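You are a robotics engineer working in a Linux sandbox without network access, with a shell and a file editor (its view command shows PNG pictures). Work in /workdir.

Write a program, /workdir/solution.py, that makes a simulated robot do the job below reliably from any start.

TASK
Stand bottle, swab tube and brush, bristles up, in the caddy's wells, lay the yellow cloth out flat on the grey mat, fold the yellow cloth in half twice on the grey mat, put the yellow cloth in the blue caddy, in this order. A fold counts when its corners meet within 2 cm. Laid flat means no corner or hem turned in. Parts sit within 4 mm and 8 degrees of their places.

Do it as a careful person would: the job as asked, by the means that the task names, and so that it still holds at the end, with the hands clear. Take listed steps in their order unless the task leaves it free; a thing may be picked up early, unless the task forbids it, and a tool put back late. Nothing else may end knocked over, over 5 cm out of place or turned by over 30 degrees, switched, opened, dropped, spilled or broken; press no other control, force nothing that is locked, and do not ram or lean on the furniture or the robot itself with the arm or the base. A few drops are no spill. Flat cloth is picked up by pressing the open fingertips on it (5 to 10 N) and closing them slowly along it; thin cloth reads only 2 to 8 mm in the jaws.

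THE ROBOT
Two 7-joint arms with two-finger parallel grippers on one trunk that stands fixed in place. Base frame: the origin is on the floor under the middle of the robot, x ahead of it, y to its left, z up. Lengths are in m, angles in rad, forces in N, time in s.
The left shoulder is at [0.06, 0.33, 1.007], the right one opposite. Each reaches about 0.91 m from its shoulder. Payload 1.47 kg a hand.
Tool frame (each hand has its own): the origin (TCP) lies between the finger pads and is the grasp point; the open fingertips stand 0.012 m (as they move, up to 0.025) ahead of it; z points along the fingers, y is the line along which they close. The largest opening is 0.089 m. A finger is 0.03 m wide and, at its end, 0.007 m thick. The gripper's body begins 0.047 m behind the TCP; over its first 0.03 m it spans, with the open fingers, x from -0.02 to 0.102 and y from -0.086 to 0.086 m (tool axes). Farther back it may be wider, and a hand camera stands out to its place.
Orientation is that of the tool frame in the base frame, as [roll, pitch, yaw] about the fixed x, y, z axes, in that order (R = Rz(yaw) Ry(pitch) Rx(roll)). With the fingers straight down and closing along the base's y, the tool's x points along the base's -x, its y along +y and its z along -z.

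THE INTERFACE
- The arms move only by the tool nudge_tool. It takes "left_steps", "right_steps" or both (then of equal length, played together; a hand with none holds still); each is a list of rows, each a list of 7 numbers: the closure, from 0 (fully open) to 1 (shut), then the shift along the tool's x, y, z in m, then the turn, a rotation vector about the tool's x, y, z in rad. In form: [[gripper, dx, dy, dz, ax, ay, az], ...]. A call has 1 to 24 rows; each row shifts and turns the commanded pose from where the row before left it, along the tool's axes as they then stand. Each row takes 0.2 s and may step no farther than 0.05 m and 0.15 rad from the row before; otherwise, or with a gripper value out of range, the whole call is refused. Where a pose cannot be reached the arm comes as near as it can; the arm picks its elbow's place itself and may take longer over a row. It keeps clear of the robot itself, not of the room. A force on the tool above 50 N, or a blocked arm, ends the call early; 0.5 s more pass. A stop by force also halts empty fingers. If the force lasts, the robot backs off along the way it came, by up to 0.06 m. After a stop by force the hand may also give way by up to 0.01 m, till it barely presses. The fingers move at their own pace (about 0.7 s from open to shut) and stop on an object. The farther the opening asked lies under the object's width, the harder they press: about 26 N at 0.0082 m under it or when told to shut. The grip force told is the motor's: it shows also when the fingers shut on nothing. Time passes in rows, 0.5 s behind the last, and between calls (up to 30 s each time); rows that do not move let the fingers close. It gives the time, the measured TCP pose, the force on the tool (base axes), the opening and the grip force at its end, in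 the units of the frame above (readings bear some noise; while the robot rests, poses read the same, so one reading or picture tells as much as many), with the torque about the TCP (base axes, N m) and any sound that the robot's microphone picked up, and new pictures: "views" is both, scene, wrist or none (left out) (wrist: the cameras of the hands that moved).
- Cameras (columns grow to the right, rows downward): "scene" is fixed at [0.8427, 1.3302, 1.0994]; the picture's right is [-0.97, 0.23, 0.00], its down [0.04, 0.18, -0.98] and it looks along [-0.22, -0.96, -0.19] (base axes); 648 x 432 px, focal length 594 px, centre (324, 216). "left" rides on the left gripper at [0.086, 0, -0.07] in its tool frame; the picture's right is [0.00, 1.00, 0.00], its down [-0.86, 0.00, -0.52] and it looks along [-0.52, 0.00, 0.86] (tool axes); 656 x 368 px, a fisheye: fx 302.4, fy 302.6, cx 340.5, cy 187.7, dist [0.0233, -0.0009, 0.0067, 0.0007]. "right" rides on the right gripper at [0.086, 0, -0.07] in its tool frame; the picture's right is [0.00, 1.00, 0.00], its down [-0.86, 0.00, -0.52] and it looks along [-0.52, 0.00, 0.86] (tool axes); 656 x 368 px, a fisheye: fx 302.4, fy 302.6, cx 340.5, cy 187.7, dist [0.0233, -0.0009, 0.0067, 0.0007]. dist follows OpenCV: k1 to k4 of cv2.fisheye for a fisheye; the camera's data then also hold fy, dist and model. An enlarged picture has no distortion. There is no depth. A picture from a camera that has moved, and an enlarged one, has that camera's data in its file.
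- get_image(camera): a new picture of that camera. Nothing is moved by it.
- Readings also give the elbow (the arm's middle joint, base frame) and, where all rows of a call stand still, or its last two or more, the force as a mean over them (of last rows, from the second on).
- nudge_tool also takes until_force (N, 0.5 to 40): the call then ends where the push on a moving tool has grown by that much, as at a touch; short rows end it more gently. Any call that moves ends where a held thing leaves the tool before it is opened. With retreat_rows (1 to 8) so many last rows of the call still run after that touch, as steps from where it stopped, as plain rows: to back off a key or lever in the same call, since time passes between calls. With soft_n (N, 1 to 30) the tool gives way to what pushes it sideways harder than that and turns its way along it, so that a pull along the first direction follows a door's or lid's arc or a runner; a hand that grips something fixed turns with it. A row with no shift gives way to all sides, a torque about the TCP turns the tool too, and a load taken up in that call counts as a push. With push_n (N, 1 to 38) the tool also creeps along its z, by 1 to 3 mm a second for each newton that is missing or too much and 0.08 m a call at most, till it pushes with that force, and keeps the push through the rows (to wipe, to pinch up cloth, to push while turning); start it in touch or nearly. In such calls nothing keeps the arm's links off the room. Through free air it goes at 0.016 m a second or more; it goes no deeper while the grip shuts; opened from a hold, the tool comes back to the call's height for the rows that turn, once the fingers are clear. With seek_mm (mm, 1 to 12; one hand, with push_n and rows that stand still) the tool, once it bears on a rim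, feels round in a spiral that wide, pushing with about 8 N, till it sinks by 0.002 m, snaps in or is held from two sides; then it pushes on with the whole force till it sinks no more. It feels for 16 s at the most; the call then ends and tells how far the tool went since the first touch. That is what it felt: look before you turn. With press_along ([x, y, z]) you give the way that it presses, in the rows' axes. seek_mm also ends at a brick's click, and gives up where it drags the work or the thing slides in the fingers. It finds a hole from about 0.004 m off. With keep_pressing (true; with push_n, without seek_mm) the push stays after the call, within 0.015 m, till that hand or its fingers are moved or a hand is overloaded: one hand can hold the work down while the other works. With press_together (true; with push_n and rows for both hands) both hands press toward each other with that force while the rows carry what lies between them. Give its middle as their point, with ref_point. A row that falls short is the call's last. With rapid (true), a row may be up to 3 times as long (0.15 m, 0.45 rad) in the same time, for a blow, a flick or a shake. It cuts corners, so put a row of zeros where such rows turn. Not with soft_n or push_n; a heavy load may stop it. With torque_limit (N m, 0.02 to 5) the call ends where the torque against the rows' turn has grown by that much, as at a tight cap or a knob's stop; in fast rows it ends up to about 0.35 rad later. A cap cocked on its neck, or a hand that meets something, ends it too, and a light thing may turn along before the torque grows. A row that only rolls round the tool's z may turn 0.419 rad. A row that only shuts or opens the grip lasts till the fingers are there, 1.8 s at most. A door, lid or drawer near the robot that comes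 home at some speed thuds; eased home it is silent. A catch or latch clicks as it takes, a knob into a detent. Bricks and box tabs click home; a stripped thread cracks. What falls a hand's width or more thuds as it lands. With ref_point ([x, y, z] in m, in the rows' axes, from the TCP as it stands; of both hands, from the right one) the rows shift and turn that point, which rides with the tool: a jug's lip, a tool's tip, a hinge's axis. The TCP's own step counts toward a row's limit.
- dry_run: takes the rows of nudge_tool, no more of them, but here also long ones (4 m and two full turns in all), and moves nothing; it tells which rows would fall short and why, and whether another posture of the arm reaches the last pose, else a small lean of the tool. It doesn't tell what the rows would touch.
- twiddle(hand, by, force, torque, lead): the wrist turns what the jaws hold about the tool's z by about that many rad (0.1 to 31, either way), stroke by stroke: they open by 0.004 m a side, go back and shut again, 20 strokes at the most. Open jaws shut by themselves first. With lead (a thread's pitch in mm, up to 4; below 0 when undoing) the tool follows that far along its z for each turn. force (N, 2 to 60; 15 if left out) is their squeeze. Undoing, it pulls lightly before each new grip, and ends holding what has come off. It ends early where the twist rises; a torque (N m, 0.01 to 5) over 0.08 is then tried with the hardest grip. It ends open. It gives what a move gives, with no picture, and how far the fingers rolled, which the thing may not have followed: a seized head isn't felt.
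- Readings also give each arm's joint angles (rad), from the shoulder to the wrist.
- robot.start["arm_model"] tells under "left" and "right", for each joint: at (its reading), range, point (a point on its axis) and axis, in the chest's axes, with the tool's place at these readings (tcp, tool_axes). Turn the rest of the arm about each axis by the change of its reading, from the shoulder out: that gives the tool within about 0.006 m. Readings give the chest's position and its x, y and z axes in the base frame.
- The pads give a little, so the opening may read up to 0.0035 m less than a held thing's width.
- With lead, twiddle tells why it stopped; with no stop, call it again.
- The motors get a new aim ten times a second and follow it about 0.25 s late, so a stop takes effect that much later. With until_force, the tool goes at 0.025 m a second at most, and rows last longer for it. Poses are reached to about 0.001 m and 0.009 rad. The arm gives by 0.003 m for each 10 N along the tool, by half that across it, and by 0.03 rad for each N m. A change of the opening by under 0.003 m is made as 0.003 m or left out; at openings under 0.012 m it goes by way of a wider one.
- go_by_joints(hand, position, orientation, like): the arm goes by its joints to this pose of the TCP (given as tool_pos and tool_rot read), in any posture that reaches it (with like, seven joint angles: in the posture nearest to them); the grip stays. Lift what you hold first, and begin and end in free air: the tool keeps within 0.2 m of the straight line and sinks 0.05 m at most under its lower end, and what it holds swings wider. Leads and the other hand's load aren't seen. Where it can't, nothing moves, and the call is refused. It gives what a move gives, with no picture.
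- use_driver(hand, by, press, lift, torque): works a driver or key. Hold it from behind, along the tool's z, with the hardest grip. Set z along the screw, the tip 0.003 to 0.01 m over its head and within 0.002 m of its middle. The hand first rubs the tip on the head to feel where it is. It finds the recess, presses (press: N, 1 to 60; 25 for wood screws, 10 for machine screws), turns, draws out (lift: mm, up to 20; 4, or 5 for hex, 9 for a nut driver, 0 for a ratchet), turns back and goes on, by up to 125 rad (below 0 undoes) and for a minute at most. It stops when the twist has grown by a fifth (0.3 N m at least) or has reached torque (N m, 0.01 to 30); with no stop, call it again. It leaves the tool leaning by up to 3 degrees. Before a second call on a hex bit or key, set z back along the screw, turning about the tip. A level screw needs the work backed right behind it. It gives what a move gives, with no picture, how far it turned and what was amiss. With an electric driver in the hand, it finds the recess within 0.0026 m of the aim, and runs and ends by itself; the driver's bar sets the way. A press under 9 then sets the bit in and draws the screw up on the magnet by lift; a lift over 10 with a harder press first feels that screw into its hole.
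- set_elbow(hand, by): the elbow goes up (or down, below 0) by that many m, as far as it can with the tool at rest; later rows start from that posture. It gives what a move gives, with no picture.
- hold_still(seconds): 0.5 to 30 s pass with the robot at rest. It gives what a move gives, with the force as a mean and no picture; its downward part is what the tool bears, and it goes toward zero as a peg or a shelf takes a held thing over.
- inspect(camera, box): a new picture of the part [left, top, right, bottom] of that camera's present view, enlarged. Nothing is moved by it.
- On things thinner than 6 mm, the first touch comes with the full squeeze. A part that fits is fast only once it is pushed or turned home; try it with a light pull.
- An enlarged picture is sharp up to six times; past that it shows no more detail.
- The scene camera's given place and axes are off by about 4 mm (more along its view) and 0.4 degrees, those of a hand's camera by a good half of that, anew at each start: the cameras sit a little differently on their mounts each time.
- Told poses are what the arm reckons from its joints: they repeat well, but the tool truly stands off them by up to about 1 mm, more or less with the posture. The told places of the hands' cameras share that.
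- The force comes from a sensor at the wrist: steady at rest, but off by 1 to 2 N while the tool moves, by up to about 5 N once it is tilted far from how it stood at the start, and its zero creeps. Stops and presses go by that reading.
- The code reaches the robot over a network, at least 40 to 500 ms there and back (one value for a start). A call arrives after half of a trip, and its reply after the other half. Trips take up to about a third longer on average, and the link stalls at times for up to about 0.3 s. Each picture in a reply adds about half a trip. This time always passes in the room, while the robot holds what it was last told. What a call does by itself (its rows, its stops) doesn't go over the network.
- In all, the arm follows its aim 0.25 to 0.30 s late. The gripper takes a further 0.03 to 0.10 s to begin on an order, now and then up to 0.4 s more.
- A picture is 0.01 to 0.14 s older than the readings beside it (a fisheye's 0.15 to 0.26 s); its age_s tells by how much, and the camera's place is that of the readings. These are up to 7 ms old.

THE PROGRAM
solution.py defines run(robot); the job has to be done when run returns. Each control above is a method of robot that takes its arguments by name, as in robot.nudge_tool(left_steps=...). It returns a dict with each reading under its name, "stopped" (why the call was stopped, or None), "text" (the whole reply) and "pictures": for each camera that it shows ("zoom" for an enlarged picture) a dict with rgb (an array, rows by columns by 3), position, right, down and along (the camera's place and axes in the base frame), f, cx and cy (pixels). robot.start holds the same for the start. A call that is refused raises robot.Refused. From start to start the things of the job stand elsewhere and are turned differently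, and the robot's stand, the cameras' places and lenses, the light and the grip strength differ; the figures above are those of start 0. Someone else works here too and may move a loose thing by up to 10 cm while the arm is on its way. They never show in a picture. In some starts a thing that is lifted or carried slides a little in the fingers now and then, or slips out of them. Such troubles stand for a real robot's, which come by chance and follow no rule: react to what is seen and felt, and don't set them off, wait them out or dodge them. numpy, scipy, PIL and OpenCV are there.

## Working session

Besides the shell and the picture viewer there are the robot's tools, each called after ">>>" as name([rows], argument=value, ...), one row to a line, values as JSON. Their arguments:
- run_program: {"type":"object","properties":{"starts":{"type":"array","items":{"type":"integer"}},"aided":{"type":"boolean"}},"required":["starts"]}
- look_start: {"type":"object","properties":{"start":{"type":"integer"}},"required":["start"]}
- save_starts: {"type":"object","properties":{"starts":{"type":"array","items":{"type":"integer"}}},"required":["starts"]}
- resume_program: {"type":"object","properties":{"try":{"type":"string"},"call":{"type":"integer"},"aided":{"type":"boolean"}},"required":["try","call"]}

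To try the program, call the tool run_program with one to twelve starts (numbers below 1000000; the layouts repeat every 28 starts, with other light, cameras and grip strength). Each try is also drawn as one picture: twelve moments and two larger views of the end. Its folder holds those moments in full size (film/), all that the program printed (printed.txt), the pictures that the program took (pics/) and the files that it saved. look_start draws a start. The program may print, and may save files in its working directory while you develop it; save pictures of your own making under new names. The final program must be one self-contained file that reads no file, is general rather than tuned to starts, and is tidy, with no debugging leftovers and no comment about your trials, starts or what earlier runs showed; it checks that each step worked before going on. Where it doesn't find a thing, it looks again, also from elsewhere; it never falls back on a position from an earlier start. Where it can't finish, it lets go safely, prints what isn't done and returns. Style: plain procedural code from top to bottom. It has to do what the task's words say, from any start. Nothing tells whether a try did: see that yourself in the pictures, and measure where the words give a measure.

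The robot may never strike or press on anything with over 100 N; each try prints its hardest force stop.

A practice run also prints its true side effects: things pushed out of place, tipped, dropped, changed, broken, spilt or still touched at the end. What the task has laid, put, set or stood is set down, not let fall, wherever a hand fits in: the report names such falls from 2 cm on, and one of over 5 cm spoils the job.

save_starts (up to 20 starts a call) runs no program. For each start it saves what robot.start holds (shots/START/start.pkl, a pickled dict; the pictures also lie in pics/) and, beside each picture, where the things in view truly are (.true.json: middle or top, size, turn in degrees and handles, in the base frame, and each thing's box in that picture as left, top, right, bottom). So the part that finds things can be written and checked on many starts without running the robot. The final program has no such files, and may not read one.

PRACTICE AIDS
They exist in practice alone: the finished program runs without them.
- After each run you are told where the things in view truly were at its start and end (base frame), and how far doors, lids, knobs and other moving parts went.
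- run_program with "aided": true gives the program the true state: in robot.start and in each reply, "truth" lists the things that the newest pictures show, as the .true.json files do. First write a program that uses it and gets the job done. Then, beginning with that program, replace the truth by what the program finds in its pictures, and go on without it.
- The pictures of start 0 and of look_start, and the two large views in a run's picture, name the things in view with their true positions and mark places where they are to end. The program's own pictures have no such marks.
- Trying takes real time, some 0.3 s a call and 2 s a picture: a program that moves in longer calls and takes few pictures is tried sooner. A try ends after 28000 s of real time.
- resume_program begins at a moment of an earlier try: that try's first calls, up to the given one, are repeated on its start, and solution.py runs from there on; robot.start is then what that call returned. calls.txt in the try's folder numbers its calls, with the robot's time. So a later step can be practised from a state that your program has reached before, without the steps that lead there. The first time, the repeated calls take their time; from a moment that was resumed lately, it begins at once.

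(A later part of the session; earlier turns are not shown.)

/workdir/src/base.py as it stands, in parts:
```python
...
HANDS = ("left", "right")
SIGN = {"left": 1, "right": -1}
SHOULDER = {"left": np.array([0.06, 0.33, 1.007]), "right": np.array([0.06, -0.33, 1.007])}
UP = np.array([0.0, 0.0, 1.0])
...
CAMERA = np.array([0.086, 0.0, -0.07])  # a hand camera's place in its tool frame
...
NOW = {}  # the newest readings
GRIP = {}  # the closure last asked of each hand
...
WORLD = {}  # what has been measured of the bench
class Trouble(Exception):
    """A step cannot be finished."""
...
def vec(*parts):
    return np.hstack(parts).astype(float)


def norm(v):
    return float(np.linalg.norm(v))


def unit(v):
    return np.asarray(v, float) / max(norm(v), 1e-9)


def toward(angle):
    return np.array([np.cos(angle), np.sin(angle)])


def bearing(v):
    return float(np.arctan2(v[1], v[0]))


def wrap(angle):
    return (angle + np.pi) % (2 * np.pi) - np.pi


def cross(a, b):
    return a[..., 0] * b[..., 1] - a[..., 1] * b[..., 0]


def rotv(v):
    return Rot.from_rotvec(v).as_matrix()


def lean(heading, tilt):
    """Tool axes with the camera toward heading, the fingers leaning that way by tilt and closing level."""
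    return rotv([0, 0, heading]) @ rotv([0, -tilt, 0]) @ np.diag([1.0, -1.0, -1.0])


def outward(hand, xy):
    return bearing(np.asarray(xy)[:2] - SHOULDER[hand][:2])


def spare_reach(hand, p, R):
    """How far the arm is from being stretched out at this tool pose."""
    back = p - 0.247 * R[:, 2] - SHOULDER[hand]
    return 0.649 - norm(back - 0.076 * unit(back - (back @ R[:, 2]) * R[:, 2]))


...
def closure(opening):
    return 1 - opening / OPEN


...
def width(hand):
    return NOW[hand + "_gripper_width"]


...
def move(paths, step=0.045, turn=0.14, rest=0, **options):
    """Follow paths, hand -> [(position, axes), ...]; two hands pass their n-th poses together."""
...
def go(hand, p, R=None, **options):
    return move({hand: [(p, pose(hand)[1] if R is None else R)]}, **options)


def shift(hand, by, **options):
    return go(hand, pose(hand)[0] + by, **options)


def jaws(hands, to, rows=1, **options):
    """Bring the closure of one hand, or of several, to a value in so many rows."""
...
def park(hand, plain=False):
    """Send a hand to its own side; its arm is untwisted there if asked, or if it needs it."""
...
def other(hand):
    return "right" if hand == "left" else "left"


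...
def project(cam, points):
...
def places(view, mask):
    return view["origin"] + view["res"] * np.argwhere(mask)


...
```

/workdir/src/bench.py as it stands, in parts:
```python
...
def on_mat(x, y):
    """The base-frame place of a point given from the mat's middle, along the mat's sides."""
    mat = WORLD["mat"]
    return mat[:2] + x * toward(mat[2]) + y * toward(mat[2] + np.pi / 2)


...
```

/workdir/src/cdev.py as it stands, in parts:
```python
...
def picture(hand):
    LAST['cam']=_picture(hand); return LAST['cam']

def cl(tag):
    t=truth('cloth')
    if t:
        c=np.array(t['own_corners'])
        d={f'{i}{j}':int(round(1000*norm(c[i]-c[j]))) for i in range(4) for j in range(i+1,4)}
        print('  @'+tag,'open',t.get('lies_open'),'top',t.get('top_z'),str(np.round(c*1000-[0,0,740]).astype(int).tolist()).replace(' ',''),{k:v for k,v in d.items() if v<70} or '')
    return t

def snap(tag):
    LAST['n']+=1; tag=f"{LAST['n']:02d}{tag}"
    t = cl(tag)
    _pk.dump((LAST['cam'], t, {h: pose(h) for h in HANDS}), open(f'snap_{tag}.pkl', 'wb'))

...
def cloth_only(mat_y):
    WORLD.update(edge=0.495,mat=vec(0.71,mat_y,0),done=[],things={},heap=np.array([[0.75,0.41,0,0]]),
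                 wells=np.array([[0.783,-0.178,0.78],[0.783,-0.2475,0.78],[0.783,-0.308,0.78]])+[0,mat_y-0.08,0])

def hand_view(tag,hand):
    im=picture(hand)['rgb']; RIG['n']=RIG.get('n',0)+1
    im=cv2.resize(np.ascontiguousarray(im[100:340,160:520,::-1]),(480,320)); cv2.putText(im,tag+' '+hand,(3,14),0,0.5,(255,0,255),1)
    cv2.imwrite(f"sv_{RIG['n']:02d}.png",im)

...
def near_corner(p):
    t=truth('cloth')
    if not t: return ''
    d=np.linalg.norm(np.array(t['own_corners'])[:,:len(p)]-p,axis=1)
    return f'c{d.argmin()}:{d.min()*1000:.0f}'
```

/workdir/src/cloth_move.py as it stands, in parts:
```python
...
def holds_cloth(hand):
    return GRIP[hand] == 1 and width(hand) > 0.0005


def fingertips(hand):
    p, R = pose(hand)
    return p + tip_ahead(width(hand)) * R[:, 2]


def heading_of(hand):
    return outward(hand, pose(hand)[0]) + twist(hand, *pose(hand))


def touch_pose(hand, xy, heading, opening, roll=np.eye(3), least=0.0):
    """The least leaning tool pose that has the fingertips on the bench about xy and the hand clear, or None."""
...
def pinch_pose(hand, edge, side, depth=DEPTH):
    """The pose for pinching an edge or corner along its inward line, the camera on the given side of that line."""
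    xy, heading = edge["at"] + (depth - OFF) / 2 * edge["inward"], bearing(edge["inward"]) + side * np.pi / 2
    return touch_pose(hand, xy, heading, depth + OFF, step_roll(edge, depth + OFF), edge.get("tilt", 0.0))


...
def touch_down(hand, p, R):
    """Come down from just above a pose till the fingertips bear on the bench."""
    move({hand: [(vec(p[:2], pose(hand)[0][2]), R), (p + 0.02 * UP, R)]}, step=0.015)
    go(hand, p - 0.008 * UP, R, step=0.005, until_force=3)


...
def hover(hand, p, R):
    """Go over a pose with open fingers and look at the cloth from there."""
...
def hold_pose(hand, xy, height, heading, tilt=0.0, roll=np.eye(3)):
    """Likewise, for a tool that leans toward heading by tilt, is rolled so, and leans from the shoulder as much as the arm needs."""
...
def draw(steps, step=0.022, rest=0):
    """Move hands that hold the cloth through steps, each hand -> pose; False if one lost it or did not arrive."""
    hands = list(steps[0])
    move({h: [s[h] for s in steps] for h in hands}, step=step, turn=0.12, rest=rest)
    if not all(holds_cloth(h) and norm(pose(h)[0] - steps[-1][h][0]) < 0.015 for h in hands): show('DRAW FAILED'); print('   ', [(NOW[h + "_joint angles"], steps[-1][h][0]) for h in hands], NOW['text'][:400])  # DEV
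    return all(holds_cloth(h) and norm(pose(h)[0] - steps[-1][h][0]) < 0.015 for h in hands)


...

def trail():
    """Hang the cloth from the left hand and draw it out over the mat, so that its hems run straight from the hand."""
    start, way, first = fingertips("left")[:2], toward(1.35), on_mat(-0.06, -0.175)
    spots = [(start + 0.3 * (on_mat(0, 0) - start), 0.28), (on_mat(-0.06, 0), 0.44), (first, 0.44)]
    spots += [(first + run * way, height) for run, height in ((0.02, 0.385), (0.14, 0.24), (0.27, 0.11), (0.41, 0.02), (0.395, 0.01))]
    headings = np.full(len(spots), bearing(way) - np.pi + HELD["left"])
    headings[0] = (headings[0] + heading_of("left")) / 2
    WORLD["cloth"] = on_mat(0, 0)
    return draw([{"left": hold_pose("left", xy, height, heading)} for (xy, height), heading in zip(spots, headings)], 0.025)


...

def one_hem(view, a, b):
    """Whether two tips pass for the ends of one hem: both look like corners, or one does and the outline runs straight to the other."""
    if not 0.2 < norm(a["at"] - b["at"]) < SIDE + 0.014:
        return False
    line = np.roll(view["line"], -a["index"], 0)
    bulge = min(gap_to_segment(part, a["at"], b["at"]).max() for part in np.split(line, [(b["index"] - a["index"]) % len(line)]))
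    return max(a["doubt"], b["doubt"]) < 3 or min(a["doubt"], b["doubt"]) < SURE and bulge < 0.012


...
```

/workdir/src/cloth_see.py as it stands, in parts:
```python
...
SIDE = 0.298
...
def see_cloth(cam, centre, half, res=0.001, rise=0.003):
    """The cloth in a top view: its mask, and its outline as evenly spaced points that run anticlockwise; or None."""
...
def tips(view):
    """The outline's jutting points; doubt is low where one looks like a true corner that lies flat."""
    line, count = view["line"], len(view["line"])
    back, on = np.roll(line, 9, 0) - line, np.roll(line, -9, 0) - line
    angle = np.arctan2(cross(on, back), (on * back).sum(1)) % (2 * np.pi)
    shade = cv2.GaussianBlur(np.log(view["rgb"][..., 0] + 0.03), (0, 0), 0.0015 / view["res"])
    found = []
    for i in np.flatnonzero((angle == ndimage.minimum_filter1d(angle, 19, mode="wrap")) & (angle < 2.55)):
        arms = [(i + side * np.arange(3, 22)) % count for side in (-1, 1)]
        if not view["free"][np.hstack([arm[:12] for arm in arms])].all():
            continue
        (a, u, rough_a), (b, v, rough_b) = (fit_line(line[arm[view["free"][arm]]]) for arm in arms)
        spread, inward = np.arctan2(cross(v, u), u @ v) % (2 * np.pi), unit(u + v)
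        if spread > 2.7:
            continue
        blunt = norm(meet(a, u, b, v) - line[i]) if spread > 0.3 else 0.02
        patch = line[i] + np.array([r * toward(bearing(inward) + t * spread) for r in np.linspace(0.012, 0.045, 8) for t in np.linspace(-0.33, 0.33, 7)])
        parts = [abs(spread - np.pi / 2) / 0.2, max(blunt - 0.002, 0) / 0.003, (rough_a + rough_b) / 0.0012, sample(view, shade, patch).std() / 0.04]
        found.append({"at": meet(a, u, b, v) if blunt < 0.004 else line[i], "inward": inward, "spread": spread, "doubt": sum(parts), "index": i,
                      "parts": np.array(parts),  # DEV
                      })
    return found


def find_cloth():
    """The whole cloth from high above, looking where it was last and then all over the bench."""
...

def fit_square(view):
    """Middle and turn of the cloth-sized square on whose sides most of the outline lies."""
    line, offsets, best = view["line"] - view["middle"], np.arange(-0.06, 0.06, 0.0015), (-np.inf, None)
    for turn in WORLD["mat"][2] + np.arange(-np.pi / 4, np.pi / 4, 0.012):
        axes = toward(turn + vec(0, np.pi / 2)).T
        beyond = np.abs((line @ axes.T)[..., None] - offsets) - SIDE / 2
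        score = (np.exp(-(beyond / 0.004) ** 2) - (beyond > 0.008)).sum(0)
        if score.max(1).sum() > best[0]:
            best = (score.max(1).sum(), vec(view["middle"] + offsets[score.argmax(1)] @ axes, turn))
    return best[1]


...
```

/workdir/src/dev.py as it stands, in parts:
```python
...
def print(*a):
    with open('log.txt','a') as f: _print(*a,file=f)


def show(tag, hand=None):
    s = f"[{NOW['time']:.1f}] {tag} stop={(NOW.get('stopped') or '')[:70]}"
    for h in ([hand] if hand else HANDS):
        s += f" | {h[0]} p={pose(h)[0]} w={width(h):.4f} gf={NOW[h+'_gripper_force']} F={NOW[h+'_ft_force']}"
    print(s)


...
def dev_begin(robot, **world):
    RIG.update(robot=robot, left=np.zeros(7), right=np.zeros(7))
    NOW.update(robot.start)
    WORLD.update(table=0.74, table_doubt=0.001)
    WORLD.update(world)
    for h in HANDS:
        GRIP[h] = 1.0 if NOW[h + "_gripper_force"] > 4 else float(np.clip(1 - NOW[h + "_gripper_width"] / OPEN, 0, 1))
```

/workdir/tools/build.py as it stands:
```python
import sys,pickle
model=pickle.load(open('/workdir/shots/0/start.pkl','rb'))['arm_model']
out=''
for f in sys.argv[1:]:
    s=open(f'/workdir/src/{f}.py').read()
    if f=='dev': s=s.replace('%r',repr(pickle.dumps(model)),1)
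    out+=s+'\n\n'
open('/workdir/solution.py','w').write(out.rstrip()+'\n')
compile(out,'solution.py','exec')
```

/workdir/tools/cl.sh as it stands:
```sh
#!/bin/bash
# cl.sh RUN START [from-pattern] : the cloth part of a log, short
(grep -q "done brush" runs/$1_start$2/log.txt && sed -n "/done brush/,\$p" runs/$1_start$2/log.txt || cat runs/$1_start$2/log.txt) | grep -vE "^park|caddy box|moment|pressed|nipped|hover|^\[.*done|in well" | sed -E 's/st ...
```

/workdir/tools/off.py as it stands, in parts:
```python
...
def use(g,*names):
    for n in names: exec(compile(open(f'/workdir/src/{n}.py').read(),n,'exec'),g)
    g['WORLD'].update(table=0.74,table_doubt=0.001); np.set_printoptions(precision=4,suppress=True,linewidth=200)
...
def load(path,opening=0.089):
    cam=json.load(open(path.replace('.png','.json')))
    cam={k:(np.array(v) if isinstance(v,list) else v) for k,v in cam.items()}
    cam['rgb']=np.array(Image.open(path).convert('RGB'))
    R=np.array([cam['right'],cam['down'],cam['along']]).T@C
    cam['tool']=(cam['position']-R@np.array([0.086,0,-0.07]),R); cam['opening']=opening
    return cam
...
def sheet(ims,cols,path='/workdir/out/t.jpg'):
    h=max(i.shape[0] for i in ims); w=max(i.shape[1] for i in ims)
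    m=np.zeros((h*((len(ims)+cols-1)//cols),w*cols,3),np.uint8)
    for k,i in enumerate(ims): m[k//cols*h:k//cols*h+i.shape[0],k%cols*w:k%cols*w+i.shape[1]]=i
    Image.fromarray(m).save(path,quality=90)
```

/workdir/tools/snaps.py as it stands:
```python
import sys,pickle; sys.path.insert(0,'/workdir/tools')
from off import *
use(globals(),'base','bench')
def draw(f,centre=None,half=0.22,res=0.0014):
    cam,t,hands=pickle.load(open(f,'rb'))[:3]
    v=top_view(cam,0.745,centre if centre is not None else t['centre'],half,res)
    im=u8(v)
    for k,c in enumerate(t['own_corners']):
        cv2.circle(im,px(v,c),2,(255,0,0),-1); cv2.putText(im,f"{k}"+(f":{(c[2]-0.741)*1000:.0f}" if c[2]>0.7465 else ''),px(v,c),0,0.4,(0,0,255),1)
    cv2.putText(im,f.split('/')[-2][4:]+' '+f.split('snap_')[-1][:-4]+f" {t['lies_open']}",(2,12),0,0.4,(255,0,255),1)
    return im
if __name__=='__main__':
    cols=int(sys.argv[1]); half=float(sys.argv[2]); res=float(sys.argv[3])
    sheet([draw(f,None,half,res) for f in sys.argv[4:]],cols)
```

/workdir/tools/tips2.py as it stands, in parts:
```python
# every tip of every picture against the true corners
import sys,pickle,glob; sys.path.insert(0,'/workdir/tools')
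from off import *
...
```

```bash
cd /workdir; for s in 2 15 20 21; do echo "== $s"; bash tools/cl.sh 073 $s 190 | grep -vE "^ @|strokes"; done; python3 tools/snaps.py 8 0.22 0.002 runs/073_start{2,15,20,21}/snap_0[2-9]*.pkl
```

```text
== 2
travel fell short left [.424 .547 1.0878] [.597 0.41 1.0856] [-2.922, -1.452, 0.737, 1.815, 1.501, 2.627, 3.058]
LOOK folds 0 area 0.270 t=10
 first [0.64 0.454] 1.1
 pinched left 0.041 .002 c3:0
 kite 0.4 [(0.278, 12.1, c1:4), (0.244, 6.4, c0:74), (0.026, 17.8, c3:26), (0.012, 18.1, c3:13), (0.222, 5.3, c1:69)]
LOOK folds 0 area 0.415 t=60
 first [.761 .323] 1.4
 pinched left 0.041 .002 c3:2
 kite 0.41 [(0.303, 3.8, c1:37), (0.024, 18.4, c3:24), (0.017, 21.3, c3:17), (0.279, 11.3, c1:6)]
 pinched right 0.041 .002 c0:38
 span 0.291 pull 1.25 [c3:2, c0:87]
 kite 0.64 [(0.355, 1.2, c1:5), (0.022, 8.7, c3:23), (0.213, 1.3, c2:6)]
LOOK folds 0 area 0.716 t=148
 pair [.638 .154] [ .778 -.101] 0.6 1.0 False
 pinched right 0.041 .002 c1:17
 pinched left 0.041 .002 c2:21
 span 0.232 pull 2.80 [c2:21, c1:17]
LOOK folds 0 area 0.878 t=206
 flat? [.267 .252 .305 .270] dent .011 skew .015 margin .010 [3.8, 1.5, 1.8, 1.4]
 pair [.820 .223] [ .793 -.081] 1.8 1.5 True
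 pinched right 0.041 .003 c0:17
 pinched left 0.041 .011 c3:3
 span 0.235 pull 2.55 [c3:3, c0:17]
LOOK folds 0 area 0.870 t=264
 flat? [.289 .235 .285 .284] dent .010 skew .017 margin .011 [2.4, 8.4, 6.3, 0.8]
 pair [.565 .201] [ .598 -.086] 0.8 2.4 False
 pinched right 0.041 .003 c1:8
 pinched left 0.041 .002 c2:15
 span 0.231 pull 2.60 [c2:14, c1:7]
TROUBLE dev limit
real 1099.6017887592316 315.5
== 15
travel fell short left [.421 .548 1.0819] [.597 0.41 1.0856] [-2.974, -1.511, 0.696, 1.838, 1.548, 2.691, 3.061]
LOOK folds 0 area 0.310 t=10
 first [.654 .434] 2.5
 pinched left 0.041 .002 c3:7
 kite 0.37 [(0.294, 4.9, c1:51), (0.321, 2.3, c1:5), (0.244, 2.6, c0:60), (0.053, 15.2, c3:56), (0.022, 15.7, c3:17)]
 pinched right 0.041 .008 c0:38
 span 0.298 pull 1.70 [c3:4, c0:115]
 kite 0.71 [(0.352, 0.7, c1:6), (0.021, 11.0, c3:18), (0.211, 1.7, c2:6)]
LOOK folds 0 area 0.753 t=97
 pair [.626 .195] [ .727 -.078] 1.0 0.8 False
 pinched right 0.041 .002 c1:20
 pinched left 0.041 .002 c2:19
 span 0.230 pull 1.25 [c2:19, c1:32]
LOOK folds 0 area 0.946 t=148
 flat? [.266 .295 0.275 .284] dent .016 skew .015 margin .017 [2.0, 2.5, 2.7, 1.7]
LOOK folds 0 area 0.948 t=172
 flat? [.266 0.293 .273 .289] dent .015 skew .017 margin .016 [1.8, 2.7, 2.0, 1.6]
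LOOK folds 0 area 0.948 t=195
 flat? [.266 .291 .273 .290] dent .014 skew .017 margin .017 [2.0, 2.9, 1.9, 1.8]
LOOK folds 0 area 0.973 t=216
 flat? [.296 .296 .275 .290] dent .008 skew .007 margin .013 [0.9, 1.9, 2.2, 1.4]
LOOK folds 0 area 0.980 t=240
 flat? [.295 .295 .278 .296] dent .008 skew .014 margin .013 [1.0, 2.1, 1.5, 1.1]
 pair [.855 .215] [ .840 -.062] 1.5 2.1 True
 pinched right 0.041 .002 c0:6
 pinched left 0.041 .003 c3:5
 span 0.212 pull 1.40 [c3:5, c0:6]
LOOK folds 0 area 0.961 t=291
 flat? [.299 .274 .268 .276] dent .024 skew .001 margin .016 [3.6, 2.9, 2.9, 4.4]
TROUBLE dev limit
real 952.6691255569458 307.7
== 20
LOOK folds 0 area 0.278 t=5
 first [.621 .406] 7.2
 pinched left 0.041 .002 c3:10
 kite 0.34 [(0.29, 4.2, c1:48), (0.314, 0.7, c1:5), (0.239, 3.2, c0:64), (0.046, 17.8, c3:37), (0.025, 28.1, c3:18), (0.03, 10.1, c3:39)]
 pinched right 0.041 .004 c0:46
 span 0.275 pull 1.20 [c3:12, c0:65]
 kite 0.36 [(0.2, 0.3, c2:4), (0.332, 5.4, c1:12), (0.322, 4.9, c1:22), (0.028, 12.3, c3:27)]
LOOK folds 0 area 0.408 t=90
 pair [.843 .259] [.721 .056] 8.5 0.4 False
 pinched right 0.041 .002 c2:30
 pinched left 0.041 .002 c3:13
 span 0.183 pull 1.90 [c3:16, c2:28]
LOOK folds 0 area 0.792 t=144
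 pair [.540 0.203 ] [ .539 -.030] 1.9 1.6 False
 pinched right 0.041 .002 c2:17
 pinched left 0.041 .003 c3:21
 span 0.180 pull 2.50 [c3:20, c2:16]
LOOK folds 0 area 0.754 t=199
 pair [0.56 .190] [ .554 -.036] 3.6 1.2 False
 pinched right 0.041 .002 c2:19
 pinched left 0.041 .003 c3:25
 span 0.159 pull 2.75 [c3:24, c2:18]
LOOK folds 0 area 0.809 t=252
 pair [.556 .178] [ .557 -.036] 3.3 0.9 False
 pinched right 0.041 .004 c2:10
 pinched left 0.041 .003 c3:33
 span 0.156 pull 2.95 [c3:30, c2:10]
TROUBLE dev limit
real 1138.1786246299744 299.0
== 21
LOOK folds 0 area 0.257 t=6
 first [.636 .446] 3.2
 pinched left 0.041 .002 c3:1
 kite 0.39 [(0.302, 3.4, c1:47), (0.27, 2.9, c0:59), (0.018, 14.7, c3:17), (0.017, 15.0, c3:18)]
 pinched right 0.041 .002 c1:32
 span 0.234 pull 1.15 [c3:2, c1:21]
 kite 0.36 [(0.282, 7.1, c1:23), (0.013, 16.1, c3:13), (0.244, 3.2, c0:2)]
LOOK folds 0 area 0.380 t=93
 first [.665 .013] 2.3
 pinched left 0.041 .004 c2:10
 kite 0.23 [(0.175, 9.2, c1:29), (0.179, 10.1, c3:23), (0.165, 7.0, c3:72), (0.022, 21.8, c2:19), (0.02, 18.8, c0:10), (0.162, 8.0, c1:52)]
LOOK folds 0 area 0.252 t=135
 first [.731 .320] 5.9
 pinched left 0.041 .003 c0:9
 kite 0.23 [(0.188, 16.6, c3:6), (0.164, 6.9, c3:98), (0.024, 16.8, c0:24), (0.013, 23.0, c0:14), (0.153, 6.4, c1:52)]
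LOOK folds 0 area 0.244 t=184
 first [0.781 .304] 3.2
 pinched left 0.041 .004 c2:16
 kite 0.23 [(0.172, 6.5, c1:23), (0.168, 23.0, c1:33), (0.173, 7.5, c3:8), (0.141, 5.3, c3:102), (0.032, 12.4, c0:11), (0.152, 6.5, c1:53)]
LOOK folds 0 area 0.254 t=228
LOOK folds 0 area 0.269 t=268
TROUBLE dev limit
real 972.3187696933746 267.6
```

View /workdir/out/t.jpg

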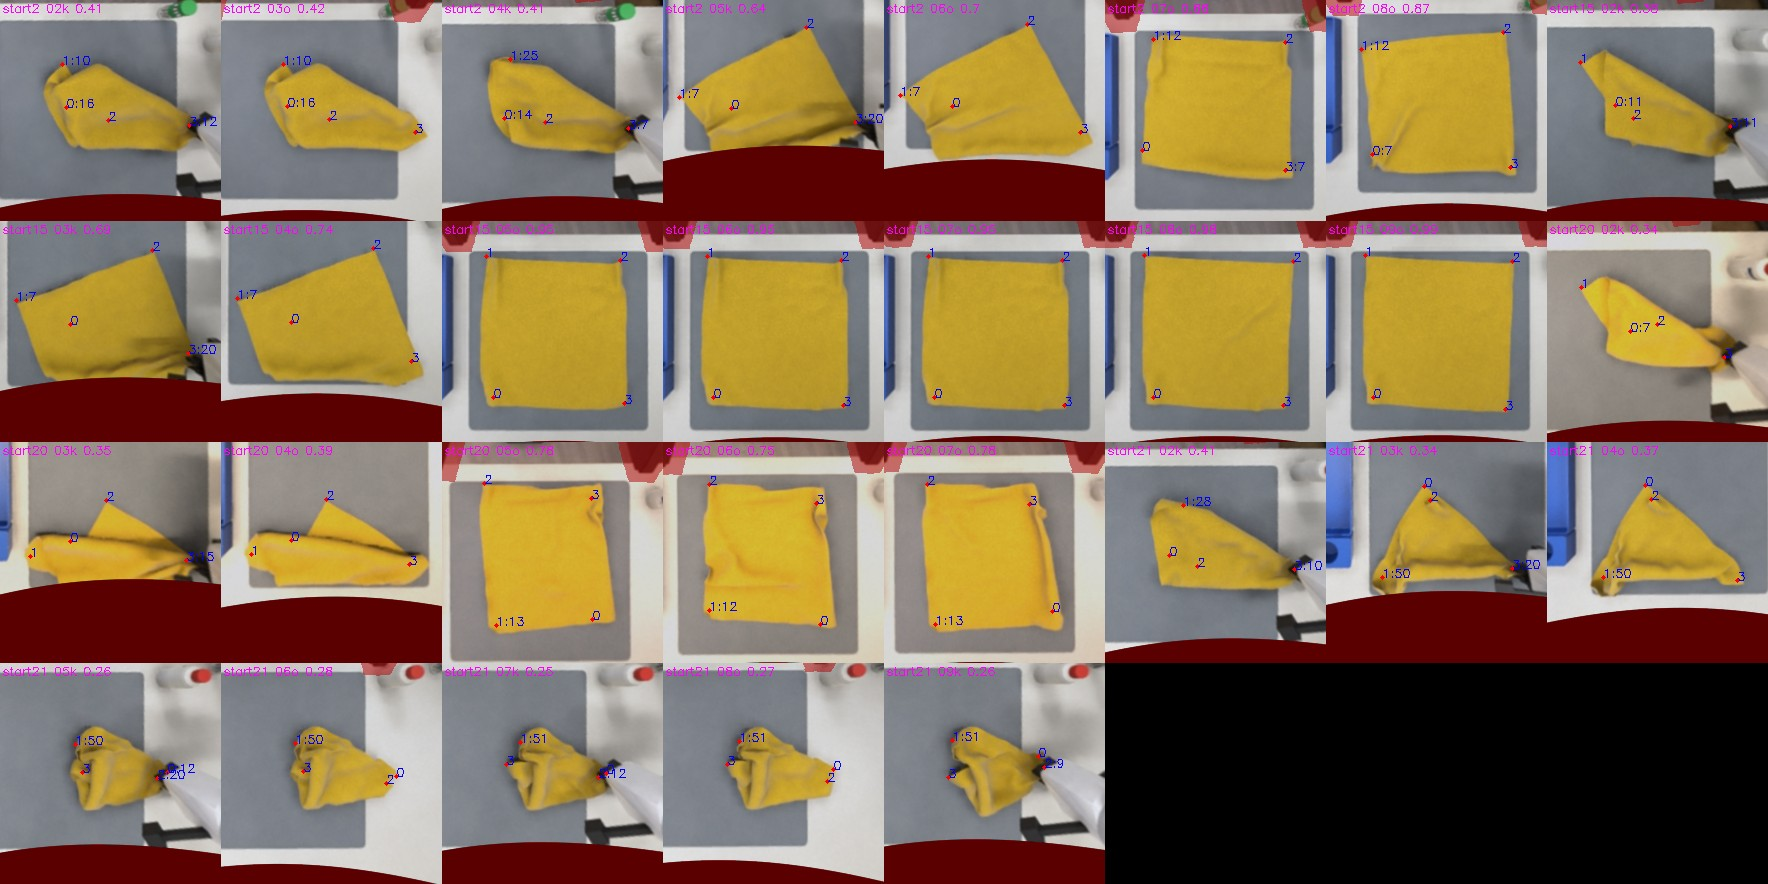

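```bash
cd /workdir && cp src/cloth_move.py src/old_cloth_move9.py && cp src/old_cloth_move8.py src/cloth_move.py && python3 - <<'E'
s=open('src/cloth_see.py').read()
s=s.replace('"inward": inward, "spread": spread, "doubt"','"inward": inward, "doubt"')
i=s.index('def fit_square')
s=s[:i]+'''def hanging_outline(cam, at):
    """The outline of the hanging cloth from its lowest point on, as points in the upright plane through at that faces the camera."""
    facing = vec(unit((cam["position"] - at)[:2]), 0)
    axes, level = np.array([UP, np.cross(facing, UP), facing]), WORLD["table"] * UP
    laid = dict(cam, **{k: axes @ cam[k] for k in ("right", "down", "along")})
    laid.update(position=axes @ (cam["position"] - at) + level, tool=(axes @ (cam["tool"][0] - at) + level, axes @ cam["tool"][1]))
    view = see_cloth(laid, vec(0, 0), 0.2, rise=0.0)
    lowest = view and np.argmin(view["line"][:, 0])
    return at + np.roll(view["line"], -lowest, 0) @ axes[:2] if view and view["free"][lowest] else None


def sighted(cams, points):
    """The place nearest to the sight lines from cameras through points, and by how much they miss it."""
    across = [np.eye(3) - np.outer(*[unit(p - cam["position"])] * 2) for cam, p in zip(cams, points)]
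    place = np.linalg.solve(sum(across), sum(a @ p for a, p in zip(across, points)))
    return place, max(norm(a @ (place - p)) for a, p in zip(across, points))


def lowest_corner(cams, at, rise=0.055):
    """The hanging cloth's lowest corner in two pictures: its tip and the points of its two hems so much higher; or None."""
    for _ in range(2):
        lines = [hanging_outline(cam, at) for cam in cams]
        if any(line is None or np.ptp(line[:, 2]) < rise for line in lines):
            return None
        at, miss = sighted(cams, [line[0] for line in lines])
    first, second = (line[np.flatnonzero(line[:, 2] > line[0, 2] + rise)[[0, -1]]] for line in lines)
    pairs = [[vec(sighted(cams, points)[0][:2], at[2] + rise) for points in zip(first, ends)] for ends in (second, second[::-1])]
    hems = min(pairs, key=lambda pair: abs(unit(pair[0] - at) @ unit(pair[1] - at)))
    print('   lowest', at, near_corner(at), f'miss {miss:.4f}', [(np.round(1000 * (h - at)[:2]).tolist()) for h in hems], [round(unit(p[0] - at) @ unit(p[1] - at), 2) for p in pairs])  # DEV
    return (at, *hems) if miss < 0.008 else None


'''+s[i:]
open('src/cloth_see.py','w').write(s)
s=open('src/cloth_move.py').read()
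def sub(a,b,new):
    global s
    i=s.index(a); j=s.index(b,i); s=s[:i]+new+s[j:]
sub('def trail()','def one_hem','''def grab(view):
    """Take a loop of the cloth's top layer with one hand, away from its outline; returns that hand, or None."""
    depth = ndimage.distance_transform_edt(view["mask"])
    spots = places(view, depth > 0.75 * depth.max())[::20]
    for hand in HANDS:
        for xy in sorted(spots, key=lambda xy: norm(xy - SHOULDER[hand][:2])):
            grip = touch_pose(hand, xy, outward(hand, xy), 0.05)
            if grip:
                park(other(hand))
                hover(hand, grip[0] + 0.03 * UP, grip[1])
                for height in (0.012, 0.006, 0):
                    GRIP[hand] = closure(0.05)
                    go(hand, grip[0] + 0.05 * UP, grip[1], rest=2)
                    if height:
                        go(hand, grip[0] + height * UP, grip[1], step=0.012)
                        jaws(hand, 1.0, rows=6)
                    else:
                        touch_down(hand, *grip)
                        jaws(hand, 1.0, rows=10, push_n=5)
                    shift(hand, 0.025 * UP, rest=1)
                    print('   grabbed', hand, xy, height, width(hand))  # DEV
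                    if width(hand) > 0.0015:
                        return hand
                return None
    raise Trouble("the yellow cloth is out of reach")


def level_pose(hand, xy, z, slant, rolled=1.0, dip=0.0):
    """A tool pose with about level fingers, slanted toward the other arm; fully rolled, it has the camera underneath."""
    return vec(xy, z), lean(-SIGN[hand] * slant, np.pi / 2 - dip) @ rotv(SIGN[hand] * np.pi * rolled * UP)


def take_hanging(hand, hung, by_hem):
    """Take the cloth that hangs from the other hand by the faces of its lowest corner, or of a hem beside that. It leaves no crease.

    hung(turn) is the other hand's pose when it is to turn the cloth by so much.
    """
    holder, axis, turn, z = other(hand), on_mat(-0.08, -0.02), 0.0, WORLD["table"] + 0.27

    def watch(slant, rolled=1.0):
        p, R = level_pose(hand, axis - 0.28 * toward(-SIGN[hand] * slant), z, slant, rolled, 0.5)
        return p - R @ rotv(SIGN[hand] * np.pi * (1 - rolled) * UP) @ CAMERA, R

    GRIP[hand], slants = closure(0.075), [0.9, 1.55]
    move({hand: [watch(1.2, rolled) for rolled in (0.15, 0.5, 1)]})
    for _ in range(4):
        cams = []
        for slant in slants:
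            move({hand: [watch(1.2), watch(slant)]}, rest=3)
            cams.append(picture(hand))
            snap('h'); show('watch', hand); print(NOW[hand + "_joint angles"])  # DEV
        slants.reverse()
        found = holds_cloth(holder) and lowest_corner(cams, vec(axis, z))
        askew = 0.7
        if found:
            tip, near, far = found[0], *sorted(found[1:], key=lambda p: p[:2] @ toward(-SIGN[hand] * 1.2))
            z, askew = tip[2] + 0.02, wrap(2 * (bearing(far - near) + SIGN[hand] * 1.2)) / 2
            print('   askew', askew)  # DEV
            if abs(askew) < 0.7:
                slant = 1.2 - SIGN[hand] * np.clip(askew, -0.3, 0.3)
                way = vec(toward(-SIGN[hand] * slant), 0)
                spot = near if by_hem else tip + 0.018 * UP - 0.006 * way
                p, R = level_pose(hand, spot[:2], max(spot[2], WORLD["table"] + 0.15), slant)
                move({hand: [(p - 0.13 * way, R)]})
                go(hand, p, R, step=0.02, rest=1)
                hand_view('at', hand)  # DEV
                jaws(hand, 1.0, rows=6)
                jaws(hand, 1.0, rows=2)
                hand_view('shut', hand); show('taken', hand); print(NOW[hand + "_joint angles"], near_corner(p))  # DEV
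                if holds_cloth(hand):
                    return slant
                GRIP[hand], askew = closure(0.075), 0.3
                jaws(hand, GRIP[hand], rows=3)
                go(hand, p - 0.13 * way, R)
        turns = np.linspace(turn, wrap(2 * (turn - askew)) / 2, 5)
        turn = turns[-1]
        if not draw([{holder: hung(t)} for t in turns[1:]], rest=4):
            break
    move({hand: [watch(1.2, rolled) for rolled in (1, 0.5, 0.15)]})
    return None


def lay_out(away):
    """Hang the cloth taut from both hands and lay it on the mat, the held edge ending on the near side or, with away, the far side."""
    ahead, turn = 1 if away else -1, WORLD["mat"][2]
    middle, across = (fingertips("left") + fingertips("right"))[:2] / 2, (fingertips("left") - fingertips("right"))[:2]
    span, askew = norm(across) - 0.002, wrap(bearing(across) - turn - np.pi / 2)
    headings = {h: turn - ahead * SIGN[h] * np.pi / 4 for h in HANDS}
    twists = {h: heading_of(h) - headings[h] for h in HANDS}

    def both(xy, height, apart, share=0.0):
        half = apart / 2 * toward(turn + np.pi / 2 + share * askew)
        poses = {h: hold_pose(h, xy + SIGN[h] * half, height, headings[h] + share * twists[h]) for h in HANDS}
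        return poses if min(spare_reach(h, *poses[h]) for h in HANDS) > 0.018 else both(xy - vec(0.004, 0), height, apart, share)

    def pull():
        return (NOW["right_ft_force"][1] - NOW["left_ft_force"][1]) / 2

    WORLD.update(cloth=on_mat(0, 0), held_away=away)
    hang = on_mat(-0.04, -0.01)
    rise = [both(middle + t * (hang - middle), 0.04 + 0.31 * t, span - 0.012 * np.sqrt(t), 1 - t) for t in np.linspace(0.1, 1, 6)]
    if not draw(rise, rest=3):
        return
    slack, span, widest = pull(), span - 0.012, SIDE - 0.044 if span < SIDE - 0.04 else span + 0.015
    while pull() - slack < 1.2 and span < widest:
        span += 0.006
        if not draw([both(hang, 0.35, span)], rest=3):
            return
    print(f'   span {span:.3f} pull {pull() - slack:.2f}')  # DEV
    span -= 0.004 if pull() - slack > 1.2 else 0.001
    end, aside = ahead * (SIDE / 2 - 0.023) - 0.006, np.clip(2 * (span - 0.255), 0, 0.07) - 0.004
    way = ((0.29, 0.32, 0), (0.29, 0.275, 0), (0.245, 0.23, 0), (0.16, 0.145, 0), (0.07, 0.065, 0), (-0.004, 0.02, 0), (0, 0.018, 0.002))
    draw([both(on_mat(end - ahead * back, aside), height, span - loose) for back, height, loose in way], 0.02)


def easy_side(hand, edge, side):
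    """The side for the camera at which a hand can pinch there, the given one if possible; or None."""
    return next((s for s in (side, -side) if pinch_pose(hand, edge, s)), None)


''')
open('src/cloth_move.py','w').write(s)
E
cat > src/c26.py <<'E'
def run(robot):
    dev_begin(robot); t0=_tm.time()
    cloth_only(0.08); WORLD.update(cloth=vec(0.77,0.41),heap=np.zeros((0,4)))
    view=find_cloth(); snap('o')
    hand=grab(view)
    axis=on_mat(-0.08,-0.02); start=fingertips(hand)[:2]
    hung=lambda t: hold_pose(hand,axis,0.59,outward(hand,axis)+t)
    draw([{hand:hold_pose(hand,start+0.3*(axis-start),0.3,heading_of(hand))},{hand:hung(0)}],0.03)
    cl('hung'); show('hung')
    print(take_hanging(other(hand),hung,False))
    print('real',_tm.time()-t0,NOW['time'])
E
python3 tools/build.py base bench items cloth_see cloth_move dev cdev c26
```

```text
(no output)
```

>>> run_program(starts=[2,15], aided=true)

```text
start 2: the program ran to its end; ended at 66 s after 22 calls; force stops 0; side effects: none; picture: runs/074_start2/film.png
truly, at the start (base frame, m): flux cleaner bottle middle [0.576, 0.331, 0.79], turned -107.0 degrees; swab tube middle [0.517, 0.233, 0.784], turned -88.0 degrees; flux brush middle [0.563, 0.466, 0.747], turned 175.0 degrees; yellow cloth middle [0.773, 0.434, 0.76], its own corners [[0.787, 0.468, 0.741], [0.857, 0.396, 0.769], [0.834, 0.377, 0.784], [0.643, 0.454, 0.741]], 28% lying open; grey mat top [0.71, 0.08, 0.742], turned -90.0 degrees; blue caddy top [0.647, -0.24, 0.744], turned -90.0 degrees; blue caddy middle [0.675, -0.24, 0.76], turned -90.0 degrees
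truly, at the end (base frame, m): flux cleaner bottle middle [0.576, 0.331, 0.79], turned -107.0 degrees; swab tube middle [0.517, 0.233, 0.784], turned -88.0 degrees; flux brush middle [0.563, 0.466, 0.747], turned 175.0 degrees; yellow cloth middle [0.643, 0.054, 0.76], its own corners [[0.616, 0.133, 0.747], [0.67, -0.042, 0.743], [0.616, 0.121, 0.743], [0.666, 0.03, 0.745]], 24% lying open; grey mat top [0.71, 0.08, 0.742], turned -90.0 degrees; blue caddy top [0.647, -0.24, 0.744], turned -90.0 degrees; blue caddy middle [0.675, -0.24, 0.76], turned -90.0 degrees

start 15: the program ran to its end; ended at 90 s after 46 calls; force stops 0; side effects: kit cloth is still touched; picture: runs/074_start15/film.png
truly, at the start (base frame, m): flux cleaner bottle middle [0.559, 0.315, 0.79], turned -172.0 degrees; swab tube middle [0.637, 0.544, 0.784], turned -3.0 degrees; flux brush middle [0.547, 0.441, 0.747], turned 171.0 degrees; yellow cloth middle [0.788, 0.373, 0.755], its own corners [[0.828, 0.393, 0.741], [0.864, 0.334, 0.758], [0.84, 0.307, 0.767], [0.66, 0.429, 0.741]], 30% lying open; grey mat top [0.71, 0.08, 0.742], turned -90.0 degrees; blue caddy top [0.647, -0.24, 0.744], turned -90.0 degrees; blue caddy middle [0.675, -0.24, 0.76], turned -90.0 degrees
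truly, at the end (base frame, m): flux cleaner bottle middle [0.559, 0.315, 0.79], turned -172.0 degrees; swab tube middle [0.637, 0.544, 0.784], turned -3.0 degrees; flux brush middle [0.547, 0.441, 0.747], turned 171.0 degrees; yellow cloth middle [0.645, 0.069, 1.25], its own corners [[0.631, 0.034, 1.125], [0.651, 0.064, 1.116], [0.663, 0.036, 1.217], [0.615, 0.034, 1.211]], 12% lying open; grey mat top [0.71, 0.08, 0.742], turned -90.0 degrees; blue caddy top [0.647, -0.24, 0.744], turned -90.0 degrees; blue caddy middle [0.675, -0.24, 0.76], turned -90.0 degrees
```

```bash
cd /workdir; for s in 2 15; do echo "== $s"; bash tools/cl.sh 074 $s 190 | cut -c1-160; done; cat > tools/hang.py <<'E'
import sys,pickle,glob; sys.path.insert(0,'/workdir/tools')
from off import *
use(globals(),'base','bench')
def draw(f):
    if f.endswith('png'): return cv2.resize(cv2.imread(f)[...,::-1],(330,220))
    cam,t,hands=pickle.load(open(f,'rb'))[:3]
    im=np.ascontiguousarray(cam['rgb']).copy()
    for k,c in enumerate(t['own_corners']):
        u=tuple((project(cam,c)).astype(int).tolist())
        cv2.circle(im,u,2,(255,0,0),-1); cv2.putText(im,str(k),u,0,0.45,(0,0,255),1)
    im=im[:,175:505]
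    im=(im[::-1,::-1] if cam['down'][2]>0 else im).copy()
    cv2.putText(im,f.split('/')[-2][4:]+' '+f.split('snap_')[-1][:-4],(2,12),0,0.4,(255,0,255),1)
    return im
sheet([draw(f) for f in sys.argv[2:]],int(sys.argv[1]))
E
python3 tools/hang.py 5 runs/074_start15/snap_0[2-7]h.pkl runs/074_start15/sv_0[1-4].png
```

```text
== 2
travel fell short left [.431 0.55 1.0876] [.617 0.41 1.0856] [-2.934, -1.452, 0.74, 1.787, 1.527, 2.628, 3.061]
 @01o [[787,468,1],[857,396,29],[834,377,44],[643,454,1]] {12: 33}
 grabbed left [0.715 0.434] 0.012 .001
 @hung [[647,54,429],[693,15,339],[612,60,384],[663,42,506]] {02: 57}
[50.1] hung l p=[.614 .068 1.3613] w=.001| r p=[ .499 -.359 1.0001] w=.088
 @02h [[648,70,430],[695,48,337],[613,72,385],[666,55,505]] {02: 57}
[60.7] watch r p=[ .565 -.104 1.0516] w=.074
[2.169, -2.014, -1.051, 2.164, -1.55, 1.178, -3.058]
 @03h [[649,70,430],[696,50,337],[613,72,385],[666,55,506]] {02: 58}
[61.9] watch r p=[ .565 -.103 1.0518] w=.074
[2.169, -2.012, -1.052, 2.168, -1.555, 1.176, -3.058]
 lowest [.613 .053 1.1237] c2:18 miss .000 [[40.0, -49.0], [-17.0, 8.0]] [(0.4), (1.0)]
 askew 1.1566473198474272
[65.2] DRAW FAILED stop=stopped in row 13 (left hand): the held thing left the tool; the comma | l p=[.615 .067 1.3547] w=.000| r p=[ .565 -.103 1.0519] w=.074
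 [([0.215, 0.208, 0.302, 0.967, -0.101, 1.253, -1.11], ([.615, .066, 1.3545]))] time: 65.2
left_tool_pos: [.615, .067, 1.3547]
left_tool_rot: [-2.461, -0.269, -1.689]
left_ft_force: [0.6, -0.3, -0.4]
left_gripper_width: 0.0
left_gripper_force: 13.7
left_joint angles: [0.215, 0.208, 0.302, 0.967, -0.101, 1.253, -1.11]
left_elbow: [.164, .291, 1.2831]
right_tool_pos: [.565, -.103, 1.0519]
right_tool_rot: [2.781, 1.021, -2.374]
right_ft
None
real 21.100 66.1
== 15
travel fell short left [.427 .550 1.0816] [.617 0.41 1.0856] [-3.004, -1.534, 0.677, 1.819, 1.6, 2.717, 3.056]
 @01o [[828,393,1],[864,334,18],[840,307,27],[660,429,1]] {12: 37}
 grabbed left [0.731 0.387] 0.012 .002
 @hung [[587,73,406],[648,53,398],[657,10,485],[617,34,475]] {01: 65, 23: 48}
[47.6] hung l p=[0.614 .067 1.3607] w=.002| r p=[ .500 -.359 1.0008] w=.088
 @02h [[590,92,405],[647,65,397],[660,22,483],[620,42,473]] {01: 64, 23: 46}
[58.0] watch r p=[ .565 -.103 1.0512] w=.074
[2.169, -2.018, -1.054, 2.168, -1.555, 1.175, -3.06]
 @03h [[590,92,405],[647,65,397],[660,22,483],[620,42,473]] {01: 64, 23: 46}
[59.0] watch r p=[ .564 -.103 1.0517] w=.074
[2.166, -2.018, -1.056, 2.175, -1.56, 1.171, -3.061]
 lowest [ .417 -.433 .888] c1:603 miss .000 [[122.0, 304.0], [122.0, 324.0]] [(1.0), (1.0)]
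 askew .381
[65.1] taken r p=[ 0.559 -.109 1.0496] w=.000
[2.129, -2.019, -1.07, 2.203, -1.555, 1.161, -3.056] c1:600
 @04h [[604,107,406],[650,65,398],[639,20,479],[615,49,473]] {01: 63, 23: 38}
[71.0] watch r p=[ .556 -.112 1.045 ] w=.074
[2.096, -2.018, -1.098, 2.22, -1.546, 1.133, -3.065]
 @05h [[604,105,406],[648,64,398],[639,20,479],[615,49,473]] {01: 61, 23: 38}
[72.0] watch r p=[ .556 -.111 1.0413] w=.074
[2.093, -2.016, -1.107, 2.227, -1.555, 1.133, -3.067]
 @06h [[667,105,402],[655,70,398],[612,44,466],[616,92,473]] {01: 37, 23: 49}
[76.0] watch r p=[ .555 -0.11 1.0383] w=.074
[2.087, -2.019, -1.119, 2.238, -1.573, 1.124, -3.054]
 @07h [[662,108,402],[653,72,397],[612,43,466],[615,91,473]] {01: 37, 23: 49}
[77.0] watch r p=[ .555 -0.109 1.0343] w=.074
[2.082, -2.026, -1.129, 2.243, -1.585, 1.117, -3.061]
 @08h [[619,26,376],[648,64,363],[655,29,471],[614,11,475]] {01: 50, 23: 45}
[85.1] watch r p=[ .554 -.107 1.0315] w=.074
[2.079, -2.021, -1.138, 2.248, -1.593, 1.115, -3.061]
 @09h [[619,26,376],[648,64,363],[655,29,471],[614,11,475]] {01: 50, 23: 45}
[86.1] watch r p=[ 0.555 -.106 1.0275] w=.074
[2.077, -2.025, -1.148, 2.25, -1.6, 1.11, -3.063]
None
real 329.58268117904663 90.2
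```

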